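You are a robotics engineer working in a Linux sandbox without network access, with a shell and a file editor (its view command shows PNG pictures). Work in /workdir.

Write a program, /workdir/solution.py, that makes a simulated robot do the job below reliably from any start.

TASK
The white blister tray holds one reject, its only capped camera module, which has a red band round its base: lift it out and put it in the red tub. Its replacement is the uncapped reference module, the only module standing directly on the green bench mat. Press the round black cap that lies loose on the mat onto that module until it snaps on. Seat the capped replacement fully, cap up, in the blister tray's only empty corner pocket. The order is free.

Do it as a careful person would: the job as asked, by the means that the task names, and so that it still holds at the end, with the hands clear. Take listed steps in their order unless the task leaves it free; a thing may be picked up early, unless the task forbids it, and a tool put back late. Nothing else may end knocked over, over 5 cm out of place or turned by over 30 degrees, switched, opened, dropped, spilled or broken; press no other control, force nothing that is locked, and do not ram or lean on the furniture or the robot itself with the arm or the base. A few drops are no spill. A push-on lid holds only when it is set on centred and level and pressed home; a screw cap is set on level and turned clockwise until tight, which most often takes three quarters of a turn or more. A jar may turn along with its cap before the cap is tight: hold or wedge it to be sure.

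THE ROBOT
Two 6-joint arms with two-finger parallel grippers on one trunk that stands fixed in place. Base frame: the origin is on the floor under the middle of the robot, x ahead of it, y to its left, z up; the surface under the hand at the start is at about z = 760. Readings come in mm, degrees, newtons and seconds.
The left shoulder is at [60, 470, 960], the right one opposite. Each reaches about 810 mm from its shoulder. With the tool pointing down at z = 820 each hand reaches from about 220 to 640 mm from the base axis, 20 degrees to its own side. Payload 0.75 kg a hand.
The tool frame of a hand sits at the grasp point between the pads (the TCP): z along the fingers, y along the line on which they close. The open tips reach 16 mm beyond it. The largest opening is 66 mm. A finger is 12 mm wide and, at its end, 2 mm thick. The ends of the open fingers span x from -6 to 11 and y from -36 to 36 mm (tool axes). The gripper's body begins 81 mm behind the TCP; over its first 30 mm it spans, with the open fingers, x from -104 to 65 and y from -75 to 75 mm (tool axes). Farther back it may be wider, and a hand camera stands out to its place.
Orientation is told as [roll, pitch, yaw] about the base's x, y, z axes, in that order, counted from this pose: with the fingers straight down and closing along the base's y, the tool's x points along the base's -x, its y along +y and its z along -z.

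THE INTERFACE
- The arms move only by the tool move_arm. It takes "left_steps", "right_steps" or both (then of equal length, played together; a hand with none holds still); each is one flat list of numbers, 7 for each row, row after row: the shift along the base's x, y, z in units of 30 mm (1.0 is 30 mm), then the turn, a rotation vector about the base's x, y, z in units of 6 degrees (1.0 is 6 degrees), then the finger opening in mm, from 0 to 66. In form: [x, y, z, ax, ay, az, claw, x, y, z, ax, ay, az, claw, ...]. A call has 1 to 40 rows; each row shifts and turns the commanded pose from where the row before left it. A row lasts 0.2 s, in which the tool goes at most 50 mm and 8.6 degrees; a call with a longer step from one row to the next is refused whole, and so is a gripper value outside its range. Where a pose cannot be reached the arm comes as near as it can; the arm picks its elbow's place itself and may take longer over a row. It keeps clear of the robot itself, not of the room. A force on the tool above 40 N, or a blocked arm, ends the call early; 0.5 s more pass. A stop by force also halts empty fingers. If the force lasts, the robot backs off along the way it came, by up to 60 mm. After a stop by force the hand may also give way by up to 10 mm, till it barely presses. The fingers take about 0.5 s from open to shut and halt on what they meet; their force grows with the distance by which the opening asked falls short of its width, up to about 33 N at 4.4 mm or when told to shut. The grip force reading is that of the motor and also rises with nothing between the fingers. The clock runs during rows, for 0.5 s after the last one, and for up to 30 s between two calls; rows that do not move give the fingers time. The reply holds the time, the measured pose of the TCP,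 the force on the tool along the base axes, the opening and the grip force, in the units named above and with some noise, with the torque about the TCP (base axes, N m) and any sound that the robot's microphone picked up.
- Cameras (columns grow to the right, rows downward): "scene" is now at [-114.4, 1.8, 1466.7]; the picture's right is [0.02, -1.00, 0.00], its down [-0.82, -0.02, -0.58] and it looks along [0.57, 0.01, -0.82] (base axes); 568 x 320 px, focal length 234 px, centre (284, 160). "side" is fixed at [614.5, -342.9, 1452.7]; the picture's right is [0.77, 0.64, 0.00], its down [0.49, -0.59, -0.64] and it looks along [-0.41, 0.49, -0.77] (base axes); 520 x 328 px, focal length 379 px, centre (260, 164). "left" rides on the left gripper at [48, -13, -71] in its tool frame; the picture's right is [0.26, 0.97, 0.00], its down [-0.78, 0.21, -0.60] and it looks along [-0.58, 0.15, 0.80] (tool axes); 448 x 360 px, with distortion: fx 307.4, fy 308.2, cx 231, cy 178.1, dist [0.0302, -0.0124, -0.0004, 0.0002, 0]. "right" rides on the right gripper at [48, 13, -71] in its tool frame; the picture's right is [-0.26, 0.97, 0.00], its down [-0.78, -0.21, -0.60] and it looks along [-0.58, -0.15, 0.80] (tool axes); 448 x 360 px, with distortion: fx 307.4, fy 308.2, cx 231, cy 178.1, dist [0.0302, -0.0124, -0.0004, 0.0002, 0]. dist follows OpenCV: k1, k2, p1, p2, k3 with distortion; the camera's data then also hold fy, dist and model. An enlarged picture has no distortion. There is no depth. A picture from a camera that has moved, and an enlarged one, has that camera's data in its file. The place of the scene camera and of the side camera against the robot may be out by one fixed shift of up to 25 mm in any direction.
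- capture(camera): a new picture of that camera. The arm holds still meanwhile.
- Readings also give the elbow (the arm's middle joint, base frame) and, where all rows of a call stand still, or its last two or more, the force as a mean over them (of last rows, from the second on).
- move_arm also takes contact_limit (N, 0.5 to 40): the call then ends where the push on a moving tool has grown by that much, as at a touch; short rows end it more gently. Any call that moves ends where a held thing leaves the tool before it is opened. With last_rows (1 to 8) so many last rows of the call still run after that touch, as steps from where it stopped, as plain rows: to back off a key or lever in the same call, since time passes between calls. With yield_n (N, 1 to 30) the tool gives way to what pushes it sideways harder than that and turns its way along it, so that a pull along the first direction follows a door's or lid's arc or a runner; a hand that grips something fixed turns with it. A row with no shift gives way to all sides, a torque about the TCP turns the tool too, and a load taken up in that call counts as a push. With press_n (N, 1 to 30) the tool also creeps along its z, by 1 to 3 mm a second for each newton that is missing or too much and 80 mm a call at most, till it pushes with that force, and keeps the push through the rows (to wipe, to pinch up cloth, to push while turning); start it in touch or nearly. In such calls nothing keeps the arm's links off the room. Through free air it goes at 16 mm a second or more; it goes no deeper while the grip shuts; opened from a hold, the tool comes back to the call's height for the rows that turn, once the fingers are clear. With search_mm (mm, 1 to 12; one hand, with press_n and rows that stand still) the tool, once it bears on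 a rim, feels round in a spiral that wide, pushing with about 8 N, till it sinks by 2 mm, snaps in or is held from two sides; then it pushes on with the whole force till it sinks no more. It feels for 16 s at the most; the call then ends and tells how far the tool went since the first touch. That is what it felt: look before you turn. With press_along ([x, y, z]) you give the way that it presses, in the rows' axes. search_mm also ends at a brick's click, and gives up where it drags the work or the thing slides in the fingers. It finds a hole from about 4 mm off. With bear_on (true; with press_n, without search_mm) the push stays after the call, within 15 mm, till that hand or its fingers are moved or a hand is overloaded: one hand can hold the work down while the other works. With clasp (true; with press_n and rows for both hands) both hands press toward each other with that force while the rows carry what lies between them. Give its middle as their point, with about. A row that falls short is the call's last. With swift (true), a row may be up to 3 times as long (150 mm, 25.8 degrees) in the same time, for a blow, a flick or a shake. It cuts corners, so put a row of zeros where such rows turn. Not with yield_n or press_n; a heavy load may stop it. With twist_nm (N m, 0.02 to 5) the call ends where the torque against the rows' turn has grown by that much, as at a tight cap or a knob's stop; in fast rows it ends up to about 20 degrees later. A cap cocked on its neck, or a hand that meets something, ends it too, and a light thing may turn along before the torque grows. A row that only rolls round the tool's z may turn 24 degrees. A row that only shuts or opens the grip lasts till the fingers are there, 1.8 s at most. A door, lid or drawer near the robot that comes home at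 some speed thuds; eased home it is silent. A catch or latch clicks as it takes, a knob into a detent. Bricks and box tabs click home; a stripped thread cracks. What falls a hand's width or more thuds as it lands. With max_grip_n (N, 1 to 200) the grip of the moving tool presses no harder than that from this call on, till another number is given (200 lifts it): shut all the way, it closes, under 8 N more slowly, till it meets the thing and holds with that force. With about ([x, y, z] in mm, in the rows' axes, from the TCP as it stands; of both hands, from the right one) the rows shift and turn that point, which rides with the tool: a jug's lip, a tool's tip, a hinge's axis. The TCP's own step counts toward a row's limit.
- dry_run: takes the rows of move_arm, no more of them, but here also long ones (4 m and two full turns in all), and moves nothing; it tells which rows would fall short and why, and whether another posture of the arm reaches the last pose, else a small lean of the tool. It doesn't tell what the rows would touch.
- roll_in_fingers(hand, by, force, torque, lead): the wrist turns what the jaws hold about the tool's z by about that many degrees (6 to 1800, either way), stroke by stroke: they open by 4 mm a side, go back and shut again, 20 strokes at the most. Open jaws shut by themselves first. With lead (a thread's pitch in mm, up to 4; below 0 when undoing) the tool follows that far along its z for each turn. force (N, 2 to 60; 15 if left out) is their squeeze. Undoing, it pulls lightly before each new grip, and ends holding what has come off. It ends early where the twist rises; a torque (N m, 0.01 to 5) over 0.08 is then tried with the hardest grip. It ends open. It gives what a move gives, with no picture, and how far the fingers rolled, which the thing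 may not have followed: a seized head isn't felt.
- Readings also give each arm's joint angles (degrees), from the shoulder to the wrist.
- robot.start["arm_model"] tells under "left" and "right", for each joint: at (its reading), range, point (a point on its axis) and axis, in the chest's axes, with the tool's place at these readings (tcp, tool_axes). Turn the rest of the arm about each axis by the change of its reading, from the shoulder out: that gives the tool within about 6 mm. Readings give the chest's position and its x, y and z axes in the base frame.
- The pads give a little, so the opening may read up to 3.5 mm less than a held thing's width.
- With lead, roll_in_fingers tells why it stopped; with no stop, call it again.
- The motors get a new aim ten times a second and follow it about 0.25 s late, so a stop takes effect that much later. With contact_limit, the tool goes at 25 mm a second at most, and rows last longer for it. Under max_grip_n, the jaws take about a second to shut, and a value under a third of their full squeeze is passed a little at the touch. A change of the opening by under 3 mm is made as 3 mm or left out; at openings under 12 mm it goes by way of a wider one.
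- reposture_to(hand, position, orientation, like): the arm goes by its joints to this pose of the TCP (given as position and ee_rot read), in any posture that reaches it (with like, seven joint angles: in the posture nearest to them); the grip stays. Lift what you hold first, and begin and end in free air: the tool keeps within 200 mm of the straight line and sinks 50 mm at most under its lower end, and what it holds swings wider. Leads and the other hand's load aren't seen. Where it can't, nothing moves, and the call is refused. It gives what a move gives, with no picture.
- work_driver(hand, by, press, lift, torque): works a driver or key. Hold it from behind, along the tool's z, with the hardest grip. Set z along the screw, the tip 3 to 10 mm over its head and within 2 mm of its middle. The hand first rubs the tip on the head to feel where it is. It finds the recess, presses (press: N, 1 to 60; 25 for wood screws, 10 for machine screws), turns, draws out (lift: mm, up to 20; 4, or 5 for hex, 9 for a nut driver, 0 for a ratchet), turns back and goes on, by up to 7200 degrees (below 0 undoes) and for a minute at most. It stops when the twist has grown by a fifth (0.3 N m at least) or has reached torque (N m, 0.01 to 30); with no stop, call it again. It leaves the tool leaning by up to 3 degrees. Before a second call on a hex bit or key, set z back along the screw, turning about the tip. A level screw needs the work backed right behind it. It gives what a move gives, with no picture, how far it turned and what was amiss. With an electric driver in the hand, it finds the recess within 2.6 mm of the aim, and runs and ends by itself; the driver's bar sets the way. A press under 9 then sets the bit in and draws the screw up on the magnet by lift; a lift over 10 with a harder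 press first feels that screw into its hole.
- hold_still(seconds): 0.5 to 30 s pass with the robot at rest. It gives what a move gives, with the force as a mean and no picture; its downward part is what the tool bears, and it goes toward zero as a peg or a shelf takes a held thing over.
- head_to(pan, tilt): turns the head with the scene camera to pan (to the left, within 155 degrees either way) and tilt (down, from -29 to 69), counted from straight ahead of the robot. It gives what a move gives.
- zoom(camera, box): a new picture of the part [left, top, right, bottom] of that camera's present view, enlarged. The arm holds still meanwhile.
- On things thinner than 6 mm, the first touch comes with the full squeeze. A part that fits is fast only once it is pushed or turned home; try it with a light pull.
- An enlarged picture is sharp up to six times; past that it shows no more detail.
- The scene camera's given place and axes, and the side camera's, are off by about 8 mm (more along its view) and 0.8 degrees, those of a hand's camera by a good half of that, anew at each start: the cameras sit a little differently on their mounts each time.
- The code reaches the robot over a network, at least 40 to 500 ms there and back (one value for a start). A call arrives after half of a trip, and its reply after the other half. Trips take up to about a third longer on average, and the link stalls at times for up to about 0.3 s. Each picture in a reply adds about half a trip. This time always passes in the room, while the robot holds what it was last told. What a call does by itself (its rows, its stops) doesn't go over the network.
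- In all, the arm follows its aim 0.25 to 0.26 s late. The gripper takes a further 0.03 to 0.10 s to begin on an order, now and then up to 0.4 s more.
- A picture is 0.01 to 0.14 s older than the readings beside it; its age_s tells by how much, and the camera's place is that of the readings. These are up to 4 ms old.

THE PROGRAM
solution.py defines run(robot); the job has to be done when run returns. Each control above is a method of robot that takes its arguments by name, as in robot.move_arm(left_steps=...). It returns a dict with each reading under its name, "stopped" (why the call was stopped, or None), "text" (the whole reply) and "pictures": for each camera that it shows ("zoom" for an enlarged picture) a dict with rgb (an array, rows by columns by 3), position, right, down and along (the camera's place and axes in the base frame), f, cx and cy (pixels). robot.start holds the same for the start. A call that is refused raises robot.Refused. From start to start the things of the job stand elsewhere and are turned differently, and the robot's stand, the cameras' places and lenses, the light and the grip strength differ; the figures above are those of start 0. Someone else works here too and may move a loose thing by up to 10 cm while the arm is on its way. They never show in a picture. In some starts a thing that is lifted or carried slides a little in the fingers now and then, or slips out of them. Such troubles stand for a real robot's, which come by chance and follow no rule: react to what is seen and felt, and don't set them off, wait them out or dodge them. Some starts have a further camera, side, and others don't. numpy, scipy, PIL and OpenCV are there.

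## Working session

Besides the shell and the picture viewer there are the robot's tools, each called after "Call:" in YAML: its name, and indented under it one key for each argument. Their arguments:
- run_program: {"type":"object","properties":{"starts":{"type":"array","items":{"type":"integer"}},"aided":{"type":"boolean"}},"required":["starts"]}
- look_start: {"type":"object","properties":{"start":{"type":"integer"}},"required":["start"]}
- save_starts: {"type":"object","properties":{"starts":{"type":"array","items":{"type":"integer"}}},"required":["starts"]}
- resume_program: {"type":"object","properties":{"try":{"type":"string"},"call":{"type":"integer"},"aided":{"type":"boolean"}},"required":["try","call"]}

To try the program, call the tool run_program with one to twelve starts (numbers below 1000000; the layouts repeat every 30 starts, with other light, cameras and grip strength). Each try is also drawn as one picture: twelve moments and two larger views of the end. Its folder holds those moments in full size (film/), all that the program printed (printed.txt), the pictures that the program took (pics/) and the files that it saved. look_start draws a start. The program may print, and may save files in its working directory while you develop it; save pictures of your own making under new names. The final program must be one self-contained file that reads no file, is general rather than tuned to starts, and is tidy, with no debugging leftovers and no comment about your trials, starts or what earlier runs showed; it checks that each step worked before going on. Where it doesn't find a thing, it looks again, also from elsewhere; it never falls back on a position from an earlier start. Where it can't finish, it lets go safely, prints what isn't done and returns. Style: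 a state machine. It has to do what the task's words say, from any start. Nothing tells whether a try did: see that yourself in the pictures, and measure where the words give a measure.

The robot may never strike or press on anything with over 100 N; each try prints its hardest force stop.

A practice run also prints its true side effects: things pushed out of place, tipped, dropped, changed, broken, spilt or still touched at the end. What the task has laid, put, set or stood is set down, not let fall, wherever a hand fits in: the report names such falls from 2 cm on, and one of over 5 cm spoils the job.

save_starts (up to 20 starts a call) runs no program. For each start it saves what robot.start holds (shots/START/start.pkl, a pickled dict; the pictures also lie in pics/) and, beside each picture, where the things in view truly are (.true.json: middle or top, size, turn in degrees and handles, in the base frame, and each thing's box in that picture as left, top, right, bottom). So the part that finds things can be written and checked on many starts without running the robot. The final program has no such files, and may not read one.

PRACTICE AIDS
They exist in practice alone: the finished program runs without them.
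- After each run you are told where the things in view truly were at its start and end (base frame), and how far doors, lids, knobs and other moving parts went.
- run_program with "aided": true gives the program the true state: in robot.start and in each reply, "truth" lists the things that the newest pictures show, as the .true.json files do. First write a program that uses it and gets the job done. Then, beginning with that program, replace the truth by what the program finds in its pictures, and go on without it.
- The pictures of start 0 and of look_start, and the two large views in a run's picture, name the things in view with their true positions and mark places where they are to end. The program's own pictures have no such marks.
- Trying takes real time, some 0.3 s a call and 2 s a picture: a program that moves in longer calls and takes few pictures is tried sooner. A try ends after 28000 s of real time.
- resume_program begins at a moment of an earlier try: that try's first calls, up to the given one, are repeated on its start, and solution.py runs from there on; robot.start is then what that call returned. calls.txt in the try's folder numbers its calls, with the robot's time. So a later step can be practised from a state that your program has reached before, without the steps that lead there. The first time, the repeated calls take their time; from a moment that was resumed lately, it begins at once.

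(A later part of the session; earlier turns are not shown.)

View /workdir/tmp/a.png

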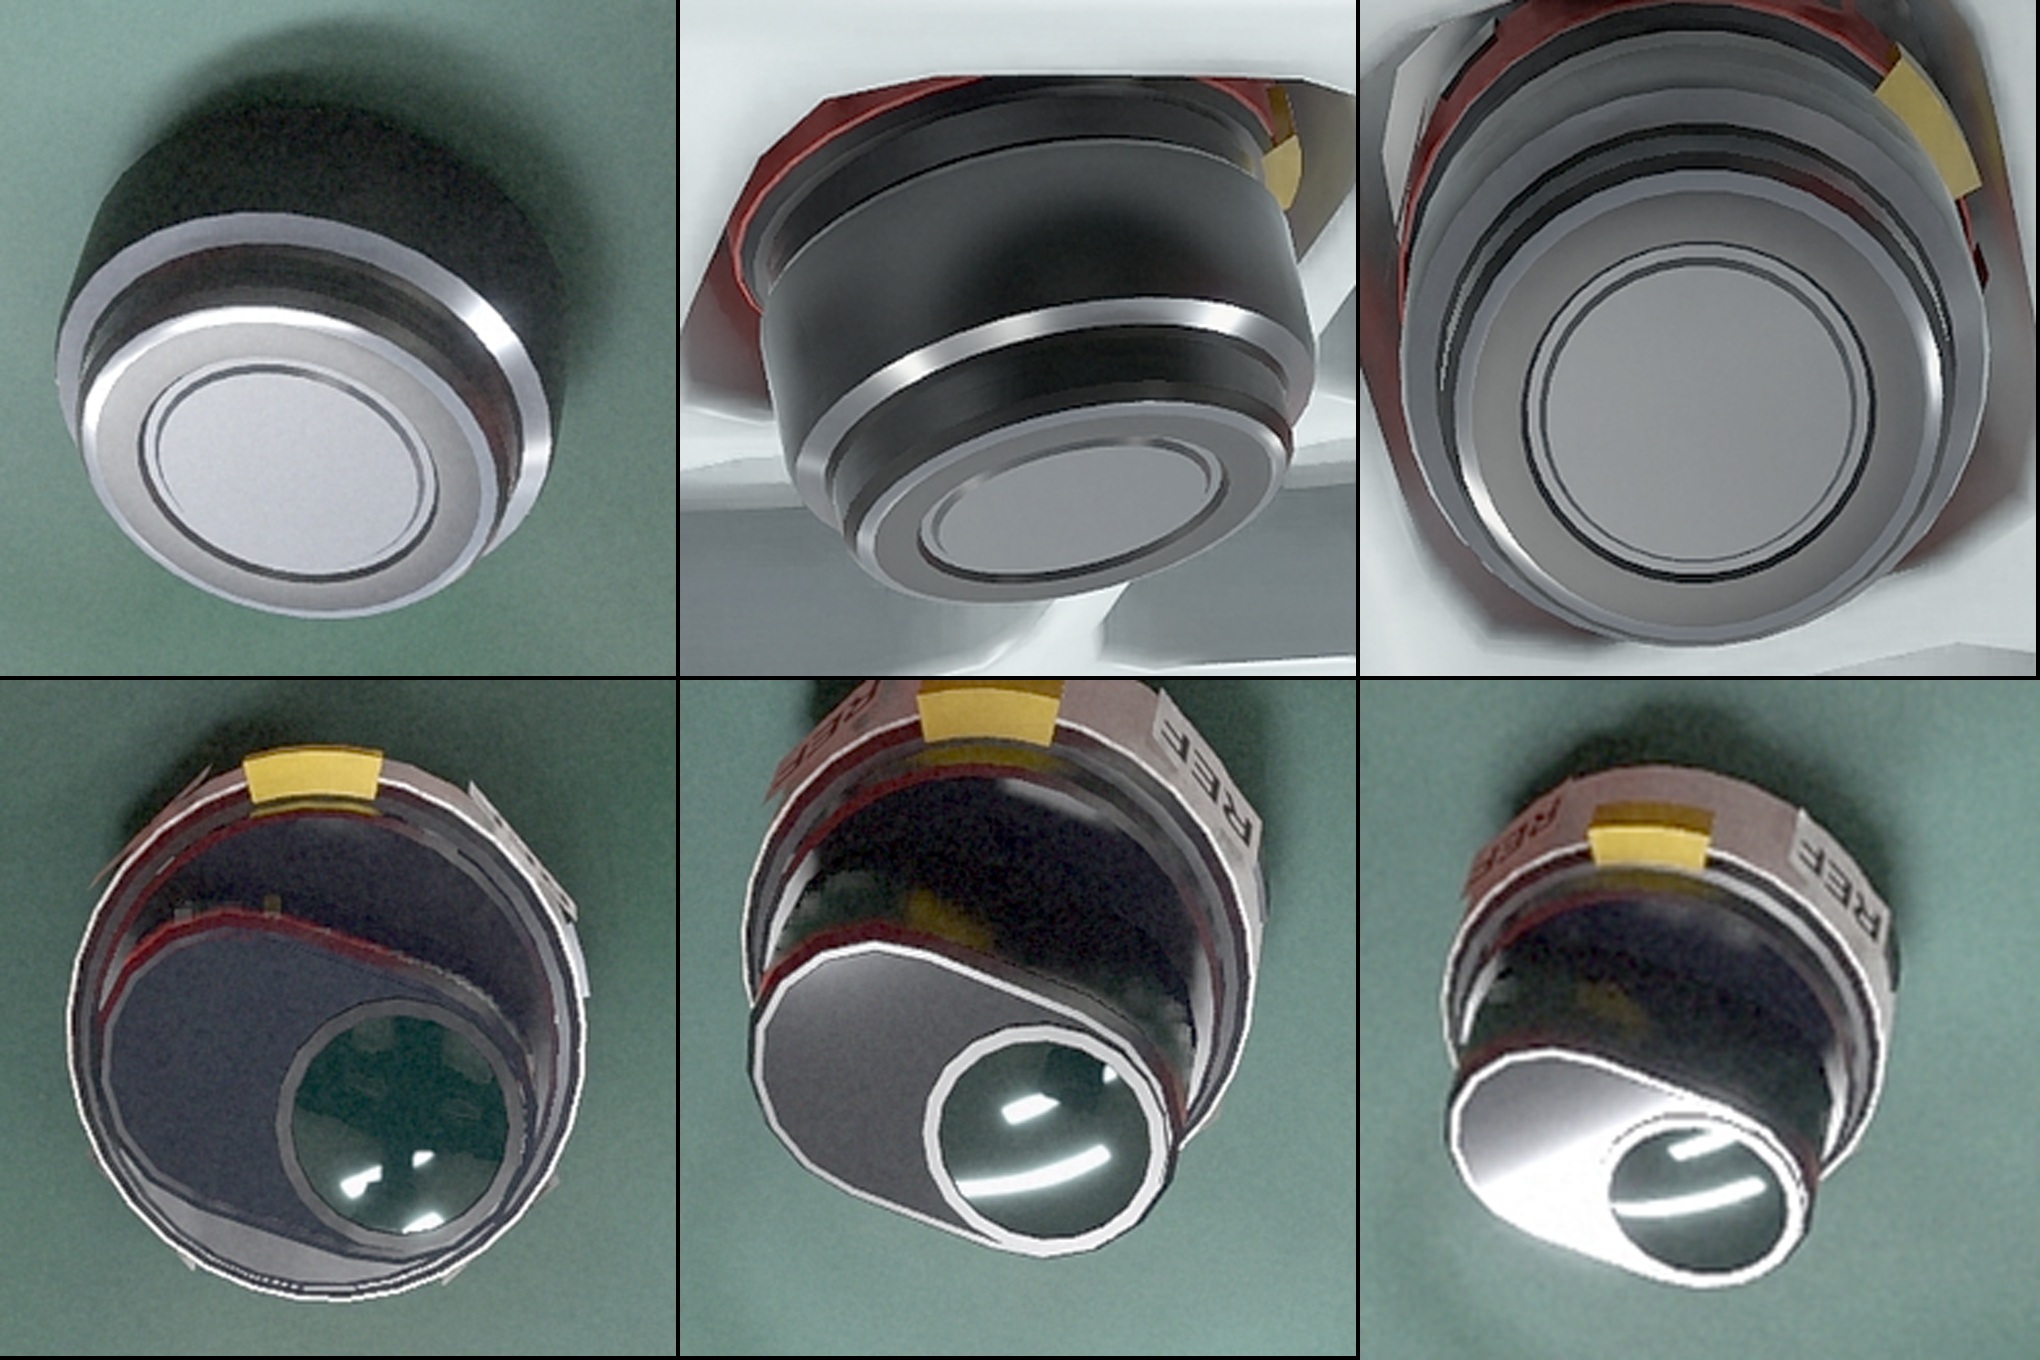

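```bash
cd /workdir; ls -R src tools tmp | head -80; cat src/10_core.py src/20_arm.py src/30_fit.py
```

```text
src:
10_core.py
20_arm.py
30_fit.py

tmp:
a.png
an.py
an2.py
b.png
c.png
collect.py
g1.py
g2.py
g3.py
g4.py
g5.py
tray.pkl

tools:
base.py
dev.py
dsheet.py
kin.py
mont.py
sheet.py
import math

import cv2
import numpy as np
from scipy import ndimage
from scipy.spatial.transform import Rotation

# ---------------------------------------------------------------------------
# Geometry (mm, degrees, base frame)
# ---------------------------------------------------------------------------

UP = np.array([0.0, 0.0, 1.0])
BENCH_Z = 760.0
TOOL_DOWN = np.diag([-1.0, 1.0, -1.0])


def unit(v):
    return v / np.linalg.norm(v, axis=-1, keepdims=True)


def turn(rotvec):
    """Rotation matrix of a rotation vector in radians."""
    return cv2.Rodrigues(np.asarray(rotvec, float))[0]


def turn_between(first, second):
    """Rotation vector, in radians, that takes one orientation to another."""
    return Rotation.from_matrix(second @ first.T).as_rotvec()


def swing(a, b):
    """The least rotation that takes the direction a to the direction b."""
    axis = np.cross(a, b)
    size = np.linalg.norm(axis)
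    return np.eye(3) if size < 1e-9 else turn(axis / size * math.atan2(size, a @ b))


def angle_between(a, b):
    return math.degrees(math.atan2(np.linalg.norm(np.cross(a, b)), a @ b))


def tool_pose(yaw, tilt):
    """Tool axes with a level closing line and the fingers leaning toward yaw."""
    return Rotation.from_euler("ZY", [yaw, -tilt], degrees=True).as_matrix() @ TOOL_DOWN


def at_height(point, z):
    return np.array([point[0], point[1], z], float)


def flat_distance(a, b):
    return math.hypot(a[0] - b[0], a[1] - b[1])


class View:
    """A picture with its camera, free of lens distortion."""

    def __init__(self, picture):
        self.position = np.array(picture["position"], float)
        u, _, v = np.linalg.svd(np.array([picture[k] for k in ("right", "down", "along")], float))
        self.axes = u @ v
        self.f, self.cx, self.cy = picture["f"], picture["cx"], picture["cy"]
        rgb = np.ascontiguousarray(picture["rgb"], np.uint8)
        self.height, self.width = rgb.shape[:2]
        if picture.get("dist") is not None:
            lens = np.array([[self.f, 0, self.cx], [0, picture.get("fy", self.f), self.cy], [0, 0, 1]])
            ideal = np.array([[self.f, 0, self.cx], [0, self.f, self.cy], [0, 0, 1]])
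            grid = cv2.initUndistortRectifyMap(lens, np.array(picture["dist"], float), None, ideal,
                                               (self.width, self.height), cv2.CV_32FC1)
            rgb = cv2.remap(rgb, *grid, cv2.INTER_CUBIC, borderMode=cv2.BORDER_REPLICATE)
        self.rgb = rgb

    def depth(self, points):
        return (np.asarray(points, float) - self.position) @ self.axes[2]

    def project(self, points):
        local = (np.asarray(points, float) - self.position) @ self.axes.T
        return local[..., :2] / np.maximum(local[..., 2:], 1.0) * self.f + (self.cx, self.cy)

    def rays(self, pixels):
        xy = (np.asarray(pixels, float) - (self.cx, self.cy)) / self.f
        return np.concatenate([xy, np.ones_like(xy[..., :1])], -1) @ self.axes

    def on_plane(self, pixels, z):
        rays = self.rays(pixels)
        return self.position + rays * ((z - self.position[2]) / rays[..., 2:])

    def inside(self, pixels, margin=0):
        u, v = pixels[..., 0], pixels[..., 1]
        return (u >= margin) & (u <= self.width - 1 - margin) & (v >= margin) & (v <= self.height - 1 - margin)

    def box_round(self, point, radius):
        """Zoom box that holds a ball round the point."""
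        u, v = self.project(point)
        half_h = min(max(radius * self.f / max(self.depth(point), 1.0), self.height / 12), self.height / 2)
        half_w = half_h * self.width / self.height
        u, v = np.clip(u, half_w, self.width - half_w), np.clip(v, half_h, self.height - half_h)
        return [max(0, int(u - half_w)), max(0, int(v - half_h)),
                min(self.width, int(u + half_w)), min(self.height, int(v + half_h))]


# ---------------------------------------------------------------------------
# Arms
# ---------------------------------------------------------------------------

JOINTS = [0, 1, 3, 4, 5, 6]                                  # the six that move
DEAD_BAND = np.array([0.2, 1.15, 0.42, 0.2, 0.2, 0.2])       # degrees by which friction makes a joint trail
STIFFNESS = np.array([2.4, 2.4, 2.4, 0.8, 0.8, 0.4])         # N m for each degree


class Kinematics:
    def __init__(self, model, chest):
        self.home = np.array(model["at"])[JOINTS]
        self.points = np.array(model["point"])[JOINTS] + chest
        self.axes = unit(np.array(model["axis"])[JOINTS])
        self.tcp = np.array(model["tcp"]) + chest
        u, _, v = np.linalg.svd(np.array(model["tool_axes"]).T)
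        self.tool = u @ v
        self.shoulder = self.points[1]

    def forward(self, q):
        """TCP, tool axes and Jacobian at the joint angles q."""
        rot, shift, axes, points = np.eye(3), np.zeros(3), [], []
        for axis, point, angle in zip(self.axes, self.points, np.radians(q - self.home)):
            axes.append(rot @ axis)
            points.append(rot @ point + shift)
            step = turn(axis * angle)
            shift = shift + rot @ (point - step @ point)
            rot = rot @ step
        tcp, axes = rot @ self.tcp + shift, np.array(axes)
        return tcp, rot @ self.tool, np.vstack([np.cross(axes, tcp - np.array(points)).T, axes.T])

    def inverse(self, position, axes, seed):
        """Joint angles near the seed for a pose, or None if it is out of reach."""
        q = np.array(seed, float)
        weight = np.array([1, 1, 1, 200, 200, 200.0])
        for _ in range(40):
            tcp, tool, jacobian = self.forward(q)
            miss = np.r_[position - tcp, turn_between(tool, axes)] * weight
            if np.abs(miss).max() < 0.005:
                return q
            jacobian = jacobian * weight[:, None]
            step = np.degrees(np.linalg.solve(jacobian.T @ jacobian + 4 * np.eye(6), jacobian.T @ miss))
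            q += step * min(1.0, 20 / np.abs(step).max())
        return None


class Arm:
    """One arm, moved so that its joints' friction is made up for."""

    def __init__(self, robot, side):
        self.robot, self.side = robot, side
        self.kin = Kinematics(robot.start["arm_model"][side], np.array(robot.start["chest position"]))
        self.lead = np.zeros(6)                  # commanded minus measured joint angles
        self.opening = 66.0
        self.read(robot.start)

    def read(self, reply):
        self.reply = reply
        self.position = np.array(reply[self.side + "_position"], float)
        self.axes = Rotation.from_euler("xyz", reply[self.side + "_ee_rot"], degrees=True).as_matrix() @ TOOL_DOWN
        self.width = reply[self.side + "_width"]
        self.force = np.array(reply.get(self.side + "_mean force", reply[self.side + "_force"]), float)
        angles = np.array(reply[self.side + "_joint angles"])[JOINTS]
        solved = self.kin.inverse(self.position, self.axes, angles)
        self.q = angles if solved is None else solved

    def refresh(self, reply):
        """Takes over the readings of a call that did not move this arm."""
        command = self.q + self.lead
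        self.read(reply)
        self.lead = command - self.q

    def play(self, commands, still=1, **options):
        """Sends joint commands as rows; the last of them stand still."""
        tcp, tool, _ = self.kin.forward(self.q + self.lead)
        rows = []
        for q in commands:
            next_tcp, next_tool, _ = self.kin.forward(q)
            shift, spin = next_tcp - tcp, np.degrees(turn_between(tool, next_tool))
            parts = int(max(np.linalg.norm(shift) / 48, np.linalg.norm(spin) / 8.2)) + 1
            rows += [[*(shift / parts / 30), *(spin / parts / 6), self.opening]] * parts
            tcp, tool = next_tcp, next_tool
        rows += [[0.0] * 6 + [self.opening]] * still
        command = commands[-1] if len(commands) else self.q + self.lead
        for first in range(0, len(rows), 40):
            steps = [float(x) for row in rows[first:first + 40] for x in row]
            self.read(self.robot.move_arm(**{self.side + "_steps": steps}, **options))
            if self.reply["stopped"]:
                break
        self.lead = np.zeros(6) if self.reply["stopped"] else command - self.q
        return self.reply

    def follow(self, poses, pace=22.0, **options):
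        """Moves through the poses in straight lines, at most pace mm a row."""
        before, q, lead = self.q, self.q, self.lead.copy()
        position, axes, commands = self.position, self.axes, []
        sense = np.zeros(6)
        for goal, goal_axes in poses:
            spin = turn_between(axes, goal_axes)
            count = int(max(np.linalg.norm(goal - position) / pace, np.degrees(np.linalg.norm(spin)) / 4.5)) + 1
            shares = np.arange(1, count + 1) / count
            if count > 2:
                shares = np.r_[0.4 / count, shares[:-1], 1 - 0.35 / count, 1 - 0.1 / count, 1.0]
            anchor = q
            for share in shares:
                q = self.kin.inverse(position + (goal - position) * share, turn(spin * share) @ axes, q)
                if q is None:
                    raise Setback(f"the {self.side} arm cannot reach {np.round(goal)}")
                moving = np.abs(q - anchor) > 0.025
                sense = np.where(moving, np.sign(q - anchor), sense)
                anchor = np.where(moving, q, anchor)
                lead = np.where(sense != 0, sense * DEAD_BAND, lead)
                commands.append(q + lead)
            position, axes = goal, goal_axes
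        self.play(commands, **options)
        if not self.reply["stopped"]:
            slid = (self.q - before) * sense > 0.06
            self.lead = np.clip(self.lead, -DEAD_BAND, DEAD_BAND)
            if len(commands) <= 6:
                self.lead = np.where(slid, sense * DEAD_BAND, self.lead)
        return self.reply

    def go(self, position, axes, tolerance=3.0, **options):
        """Moves to a pose and corrects until the readings are within the tolerance."""
        for _ in range(4):
            self.follow([(np.array(position, float), axes)], **options)
            if self.reply["stopped"] or np.linalg.norm(self.position - position) < tolerance:
                break
        return self.reply

    def set_opening(self, opening, **options):
        self.opening = float(opening)
        return self.play([], still=3, **options)

    def look(self):
        reply = self.robot.capture(camera=self.side)
        self.refresh(reply)
        return View(reply["pictures"][self.side])


class Setback(Exception):
    """A step went wrong; the job is looked over again."""


# ---------------------------------------------------------------------------
# Fitting edge models to pictures
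# ---------------------------------------------------------------------------

class Pose:
    """Place and axes of a thing; its third axis points up."""

    def __init__(self, origin, axes=None):
        self.origin = np.array(origin, float)
        self.axes = np.eye(3) if axes is None else axes

    @property
    def up(self):
        return self.axes[:, 2]

    def to_world(self, points):
        return np.asarray(points, float) @ self.axes.T + self.origin

    def to_local(self, points):
        return (np.asarray(points, float) - self.origin) @ self.axes


class Edges:
    """Edge points of a model. Sign is +1 where the picture brightens along `across`, -1 where it
    darkens and 0 where either may be."""

    def __init__(self, points, along, across, sign=0):
        self.points = np.asarray(points, float).reshape(-1, 3)
        self.along = np.broadcast_to(along, self.points.shape).astype(float)
        self.across = np.broadcast_to(across, self.points.shape).astype(float)
        self.sign = np.broadcast_to(sign, len(self.points)).astype(float)

    def __getitem__(self, keep):
        return Edges(self.points[keep], self.along[keep], self.across[keep], self.sign[keep])

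    @staticmethod
    def join(parts):
        return Edges(*(np.concatenate([getattr(p, k) for p in parts]) for k in ("points", "along", "across", "sign")))

    @staticmethod
    def line(start, end, across, sign, spacing):
        start, end = np.array(start, float), np.array(end, float)
        count = max(2, int(np.linalg.norm(end - start) / spacing) + 1)
        return Edges(np.linspace(start, end, count), unit(end - start), across, sign)

    @staticmethod
    def circle(radius, z, sign=0, count=72):
        angles = np.arange(count) * 2 * math.pi / count
        out = np.c_[np.cos(angles), np.sin(angles), np.zeros(count)]
        return Edges(out * radius + UP * z, np.cross(UP, out), out, sign)


def sample(image, pixels):
    flat = pixels.reshape(-1, 2).astype(np.float32)
    pad = -len(flat) % 512
    grid = np.pad(flat, ((0, pad), (0, 0))).reshape(-1, 512, 2)
    values = cv2.remap(image, grid, None, cv2.INTER_LINEAR, borderMode=cv2.BORDER_REPLICATE)
    return values.reshape(-1, *image.shape[2:])[:len(flat)].reshape(*pixels.shape[:-1], *image.shape[2:])


def smooth(image, sigma):
    return cv2.GaussianBlur(image.astype(np.float32), (0, 0), sigma)


def brightness(view, sigma=0.7):
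    return smooth(view.rgb.astype(np.float32).mean(2), sigma)


def trace(view, pose, edges):
    """Pixels of the edge points and the picture's directions across them."""
    points = pose.to_world(edges.points)
    pixels = view.project(points)
    along = unit(view.project(points + 0.05 * edges.along @ pose.axes.T) - pixels + 1e-12)
    normals = np.c_[along[:, 1], -along[:, 0]]
    across = view.project(points + 0.05 * edges.across @ pose.axes.T) - pixels
    return points, pixels, normals * np.where((normals * across).sum(1) < 0, -1, 1)[:, None]


def slopes(image, pixels, normals, offsets):
    """Change of the image along the normals, at the offsets from each pixel."""
    along = np.c_[-normals[:, 1], normals[:, 0]]
    spots = pixels[:, None] + normals[:, None] * offsets[None, :, None]
    return sum(sample(image, spots + 0.75 * normals[:, None] + k * along[:, None])
               - sample(image, spots - 0.75 * normals[:, None] + k * along[:, None]) for k in (-1.2, 0, 1.2)) / 4.5


def fit_edges(view, image, model, pose, reaches, shift_sd, turn_sd, floor=1.0, prior=None):
    """Refines a pose so that model(pose), a set of Edges, lies on the image's edges.

    Each pass searches `reach` mm to either side. The pose is held near the prior by the standard
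    deviations in mm and, about its own axes, in degrees. Returns the pose and the share of edge
    points that found their edge."""
    prior = prior or pose
    stiffness = 1 / np.r_[np.broadcast_to(shift_sd, 3), np.radians(np.broadcast_to(turn_sd, 3))]
    share = 0.0
    for reach in reaches:
        edges = model(pose)
        points, pixels, normals = trace(view, pose, edges)
        keep = view.inside(pixels, 3) & (view.depth(points) > 20)
        if keep.sum() < 12:
            return pose, 0.0
        edges, points, pixels, normals = edges[keep], points[keep], pixels[keep], normals[keep]
        scale = view.f / view.depth(points)
        span = np.clip(reach * scale, 1.5, 40)
        offsets = np.arange(-int(2 * span.max()) - 1, int(2 * span.max()) + 2) / 2
        slope = slopes(image, pixels, normals, offsets)
        slope = np.where(edges.sign[:, None] == 0, np.abs(slope), slope * edges.sign[:, None])
        peak = np.zeros_like(slope, bool)
        peak[:, 1:-1] = (slope[:, 1:-1] >= slope[:, :-2]) & (slope[:, 1:-1] > slope[:, 2:]) & (slope[:, 1:-1] > floor)
        near = np.abs(offsets) / span[:, None]
        merit = np.where(peak & (near <= 1), np.sqrt(np.maximum(slope, 0)) * np.exp(-near ** 2), 0)
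        best = np.clip(merit.argmax(1), 1, len(offsets) - 2)
        found = merit.max(1) > 0
        low, mid, high = (slope[np.arange(len(best)), best + k] for k in (-1, 0, 1))
        bend = np.minimum(low - 2 * mid + high, -1e-6)
        targets = pixels + normals * (offsets[best] + np.clip(0.25 * (low - high) / bend, -0.25, 0.25))[:, None]
        trust = found * np.clip(mid / (3 * floor), 0, 1)
        for _ in range(4):
            points = pose.to_world(edges.points)
            now = view.project(points)
            miss = ((targets - now) * normals).sum(1)
            pull = (normals @ view.axes[:2] * view.f
                    - (normals * (now - (view.cx, view.cy))).sum(1)[:, None] * view.axes[2]) / view.depth(points)[:, None]
            jacobian = np.c_[pull, np.cross(points - pose.origin, pull)] @ np.kron(np.eye(2), pose.axes)
            weight = trust / (1 + (miss / np.maximum(0.3 * span, 0.5)) ** 2) ** 2
            drift = np.r_[prior.origin - pose.origin, turn_between(pose.axes, prior.axes)] @ np.kron(np.eye(2), pose.axes)
            step = np.linalg.solve(jacobian.T @ (jacobian * weight[:, None]) + np.diag(stiffness ** 2),
                                   jacobian.T @ (weight * miss) + stiffness ** 2 * drift)
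            pose = Pose(pose.origin + pose.axes @ step[:3], pose.axes @ turn(step[3:]))
        share = float(np.mean(found & (np.abs(miss) < np.maximum(1.0, 0.2 * scale))))
    return pose, share
```

```bash
cd /workdir; cat tools/dev.py tools/dsheet.py tools/sheet.py tools/mont.py; cat tmp/collect.py; cat tmp/g4.py; ls runs shots | head -60
```

```text
import sys,pickle,json,glob,os
for f in sorted(glob.glob('/workdir/src/*.py')): exec(compile(open(f).read(),f,'exec'))
np.set_printoptions(precision=2,suppress=True,linewidth=200)
sys.path.insert(0,'/workdir/tools')
from sheet import sheet
def draw(view,pose,edges,sc=2,im=None,col=(255,255,0),gain=1):
    if im is None: im=cv2.resize(np.clip(255*(view.rgb/255.)**(1/gain),0,255).astype(np.uint8),None,fx=sc,fy=sc,interpolation=cv2.INTER_CUBIC)
    if edges is None: return im
    for u,v in view.project(pose.to_world(edges.points)):
        if abs(u)<3000 and abs(v)<3000: cv2.circle(im,(int(round(((u+.5)*sc-.5)*8)),int(round(((v+.5)*sc-.5)*8))),6,col,-1,cv2.LINE_AA,3)
    return im
def label(im,t): cv2.putText(im,t,(3,14),0,.5,(0,255,255),1);return im
def filepic(fn):
    p=json.load(open(fn[:-4]+'.json'));p['rgb']=cv2.imread(fn)[...,::-1].copy();return p
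def rectify(view,pose,x0,x1,y0,y1,res,z=0):
    X,Y=np.meshgrid(np.arange(x0,x1,res),np.arange(y0,y1,res),indexing='ij')
    return sample(view.rgb,view.project(pose.to_world(np.stack([X,Y,np.full_like(X,z)],-1))))
import sys,pickle,re;sys.path.insert(0,'/workdir/tools')
from sheet import *
ims=[]
for run in sys.argv[4:]:
    m,T,data=pickle.load(open(run+'/data.pkl','rb'))
    for i,d in enumerate(data):
        if re.search(sys.argv[3],d['tag']):
            im=d['pic']['rgb'].copy();cv2.putText(im,f"{i} {d['tag']}",(3,12),0,.45,(255,255,0),1);ims.append(im)
sheet(ims,int(sys.argv[2]),sys.argv[1])
import pickle,sys,numpy as np,cv2,json
def load(i): return pickle.load(open(f'/workdir/shots/{i}/start.pkl','rb'))
def sheet(ims,n,fn):
    h=max(i.shape[0] for i in ims);w=max(i.shape[1] for i in ims)
    ims=[np.pad(i,((0,h-i.shape[0]),(0,w-i.shape[1]),(0,0))) for i in ims]
    while len(ims)%n: ims.append(np.zeros_like(ims[0]))
    cv2.imwrite(fn,np.vstack([np.hstack(ims[i:i+n]) for i in range(0,len(ims),n)])[...,::-1])
import sys,cv2,numpy as np
out=sys.argv[1];n=int(sys.argv[2]);sc=float(sys.argv[3]);ims=[]
for f in sys.argv[4:]:
    i=cv2.imread(f)
    if sc!=1:i=cv2.resize(i,None,fx=sc,fy=sc,interpolation=cv2.INTER_AREA if sc<1 else cv2.INTER_CUBIC)
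    cv2.putText(i,f.split('/')[-1][:-4],(3,12),0,.45,(0,255,255),1);ims.append(i)
h=max(i.shape[0] for i in ims);w=max(i.shape[1] for i in ims)
ims=[np.pad(i,((0,h-i.shape[0]),(0,w-i.shape[1]),(0,0))) for i in ims]
while len(ims)%n: ims.append(np.zeros_like(ims[0]))
cv2.imwrite(out,np.vstack([np.hstack(ims[i:i+n]) for i in range(0,len(ims),n)]))
import pickle
def az(arm,P): return math.degrees(math.atan2(P[1]-arm.kin.shoulder[1],P[0]-arm.kin.shoulder[0]))
def run(robot):
    import time
    L=Arm(robot,'left');Rr=Arm(robot,'right');data=[];T={}
    def note(rep):
        tr=rep.get('truth') or []
        if isinstance(tr,dict): tr=tr['things']
        for t in tr:
            n=t['name'];c=t.get('centre',t.get('top'))
            if n=='round cap' and c[2]>770: continue
            if n!='camera module': T[n]=np.array(c)
    def keep(tag,rep,cam,arm=None):
        note(rep)
        data.append(dict(tag=tag,pic=rep['pictures'][cam],r={k:v for k,v in rep.items() if k not in('pictures',)}))
        return View(rep['pictures'][cam])
    def shot(tag,cam,P=None,rad=24):
        v=keep(tag,robot.capture(camera=cam),cam)
        if P is not None: keep(tag+'_z',robot.zoom(camera=cam,box=v.box_round(P,rad)),'zoom')
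        return v
    note(robot.start)
    L.go([270,380,980],tool_pose(-25,0));Rr.go([270,-380,980],tool_pose(25,0))
    robot.head_to(pan=0,tilt=52)
    v=shot('scene','scene')
    for y in (-170,40,250): keep('scene_z',robot.zoom(camera='scene',box=v.box_round([430,y,760],150)),'zoom')
    keep('scene_all',robot.zoom(camera='scene',box=v.box_round([440,30,760],230)),'zoom')
    for n in ('round cap','reference module','red-banded reject module'):
        keep('scene_'+n,robot.zoom(camera='scene',box=v.box_round(T[n],40)),'zoom')
    def tilt_for(arm,P):
        d=flat_distance(P,arm.kin.shoulder);return float(np.interp(d,[440,560,660,700],[12,20,30,35]))
    for arm,names in ((Rr,['red-banded reject module','fourth end pocket']),(L,['round cap','reference module'])):
        for i,n in enumerate(names):
            P=T[n].copy();P[2]=770;R=tool_pose(az(arm,P),tilt_for(arm,P))
            if flat_distance(P,arm.kin.shoulder)>680: continue
            back=-R[:,2]*[1,1,0]
            if i==0:
                arm.go(at_height(P+back*130,900),R);shot(n+'_far',arm.side)
            else: arm.go(at_height(arm.position,860),arm.axes)
            arm.go(at_height(P+back*80,850),R,1.0);print(n,(arm.position-at_height(P+back*80,850)).round(1))
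            shot(n+'_80',arm.side,P,40)
            arm.set_opening(44)
            for h in (50,38):
                goal=P-R[:,2]*h
                t=time.time();arm.follow([(goal,R)],pace=12);e=[(arm.position-goal).round(1)]
                for k in range(2): arm.follow([(goal,R)],pace=12);e.append((arm.position-goal).round(1))
                print(n,h,e,np.degrees(turn_between(R,arm.axes)).round(1))
                shot(f'{n}_{h}',arm.side,P,26)
            arm.set_opening(66)
        # fingers over the bright tray
        arm.go(at_height(arm.position,880),arm.axes)
        P=T['round cap']+[0,0,0] if arm is L else T['fourth end pocket']+[0,-60,0]
        arm.go(at_height(P,900),tool_pose(0 if arm is L else 20,18))
        for w in (66,44,24,0):
            arm.set_opening(w);v=shot(f'fingers_{w}',arm.side)
            for s in ((1,-1) if w>30 else (0,)):
                keep(f'fingers_{w}_z',robot.zoom(camera=arm.side,box=v.box_round(arm.position+arm.axes@[0,s*w/2,8],20)),'zoom')
        arm.set_opening(66)
        arm.go([270,380*(1 if arm is L else -1),980],tool_pose(-25*(1 if arm is L else -1),0))
    pickle.dump((robot.start['arm_model'],T,data),open('data.pkl','wb'))
exec(open('tools/dev.py').read())
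def tray(g,outer=True,rims=True):
    px,py,mx,my,hx,hy=g
    A,B=3.5*px+mx,2.5*py+my;E=[]
    if outer:
        for s in (1,-1):
            E+=[Edges.line([s*A,-100,0],[s*A,100,0],[s,0,0],-1,2),Edges.line([-135,s*B,0],[135,s*B,0],[0,s,0],-1,2)]
    if rims:
        for i in range(8):
            for j in range(6):
                c=np.array([(i-3.5)*px,(j-2.5)*py,0])
                for s in (1,-1):
                    E+=[Edges.line(c+[s*hx,-6,0],c+[s*hx,6,0],[s,0,0],1,2.9),Edges.line(c+[-6,s*hy,0],c+[6,s*hy,0],[0,s,0],1,2.9)]
    return Edges.join(E)
g=[33.75,33.75,21.9,21.9,14.83,14.83];E=tray(g);EO=tray(g,rims=False)
rng=np.random.default_rng(0)
def robust(v,P0,n=25):
    im=brightness(v);best=None
    for k in range(n):
        R=turn(np.radians(rng.normal(0,2.5,3)))
        p=Pose(v.position+R@(P0.origin-v.position)+rng.normal(0,3,3),R@P0.axes)
        p,s=fit_edges(v,im,lambda p:EO,p,[12,8,4],20,5,floor=8)
        p,s=fit_edges(v,im,lambda p:E,p,[3,2,1.5,1],20,5,floor=2)
        if best is None or s>best[1]: best=p,s
    return best
def report(tag,v,p,s,P0):
    # true camera pose in the world
    R=P0.axes@p.axes.T;c=P0.origin+R@(v.position-p.origin)
    print(tag.ljust(30),'cam',v.position,'true-read',c-v.position,'rot',np.degrees(turn_between(np.eye(3),R)),round(s,2))
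if __name__=='__main__':
  for run in ('004_start0','004_start3'):
    P0=Pose([432+3.5*33.75,-86-2.5*33.75,770]);p=None
    for k,f in enumerate(sorted(glob.glob(f'runs/{run}/pics/*right.png'))):
        v=View(filepic(f))
        if k<2: p,s=robust(v,P0)
        else: p,s=fit_edges(v,brightness(v),lambda p:E,p,[3,2,1.5,1,1],20,5,floor=2)
        report(f[-24:],v,p,s,P0)
  for i in range(20):
    th=json.load(open(f'shots/{i}/pics/000_right.true.json'))['things'];o=[t for t in th if 'pocket' in t['name']][0]['top']
    P0=Pose([o[0]+3.5*33.75,o[1]-2.5*33.75,770]);v=View(filepic(f'shots/{i}/pics/000_right.png'))
    p,s=robust(v,P0,12);report(str(i),v,p,s,P0)
runs:
002_start0
003_start0
004_start0
004_start3
005_start0
005_start2
005_start3

shots:
0
1
10
11
12
13
14
15
16
17
18
19
2
3
4
5
6
7
8
9
```

```bash
cd /workdir; python3 tools/dsheet.py tmp/a.png 4 '^(scene|round|reference)' runs/005_start0; python3 tools/dsheet.py tmp/b.png 4 '^(red|fourth|fingers)' runs/005_start0
```

```text
(no output)
```

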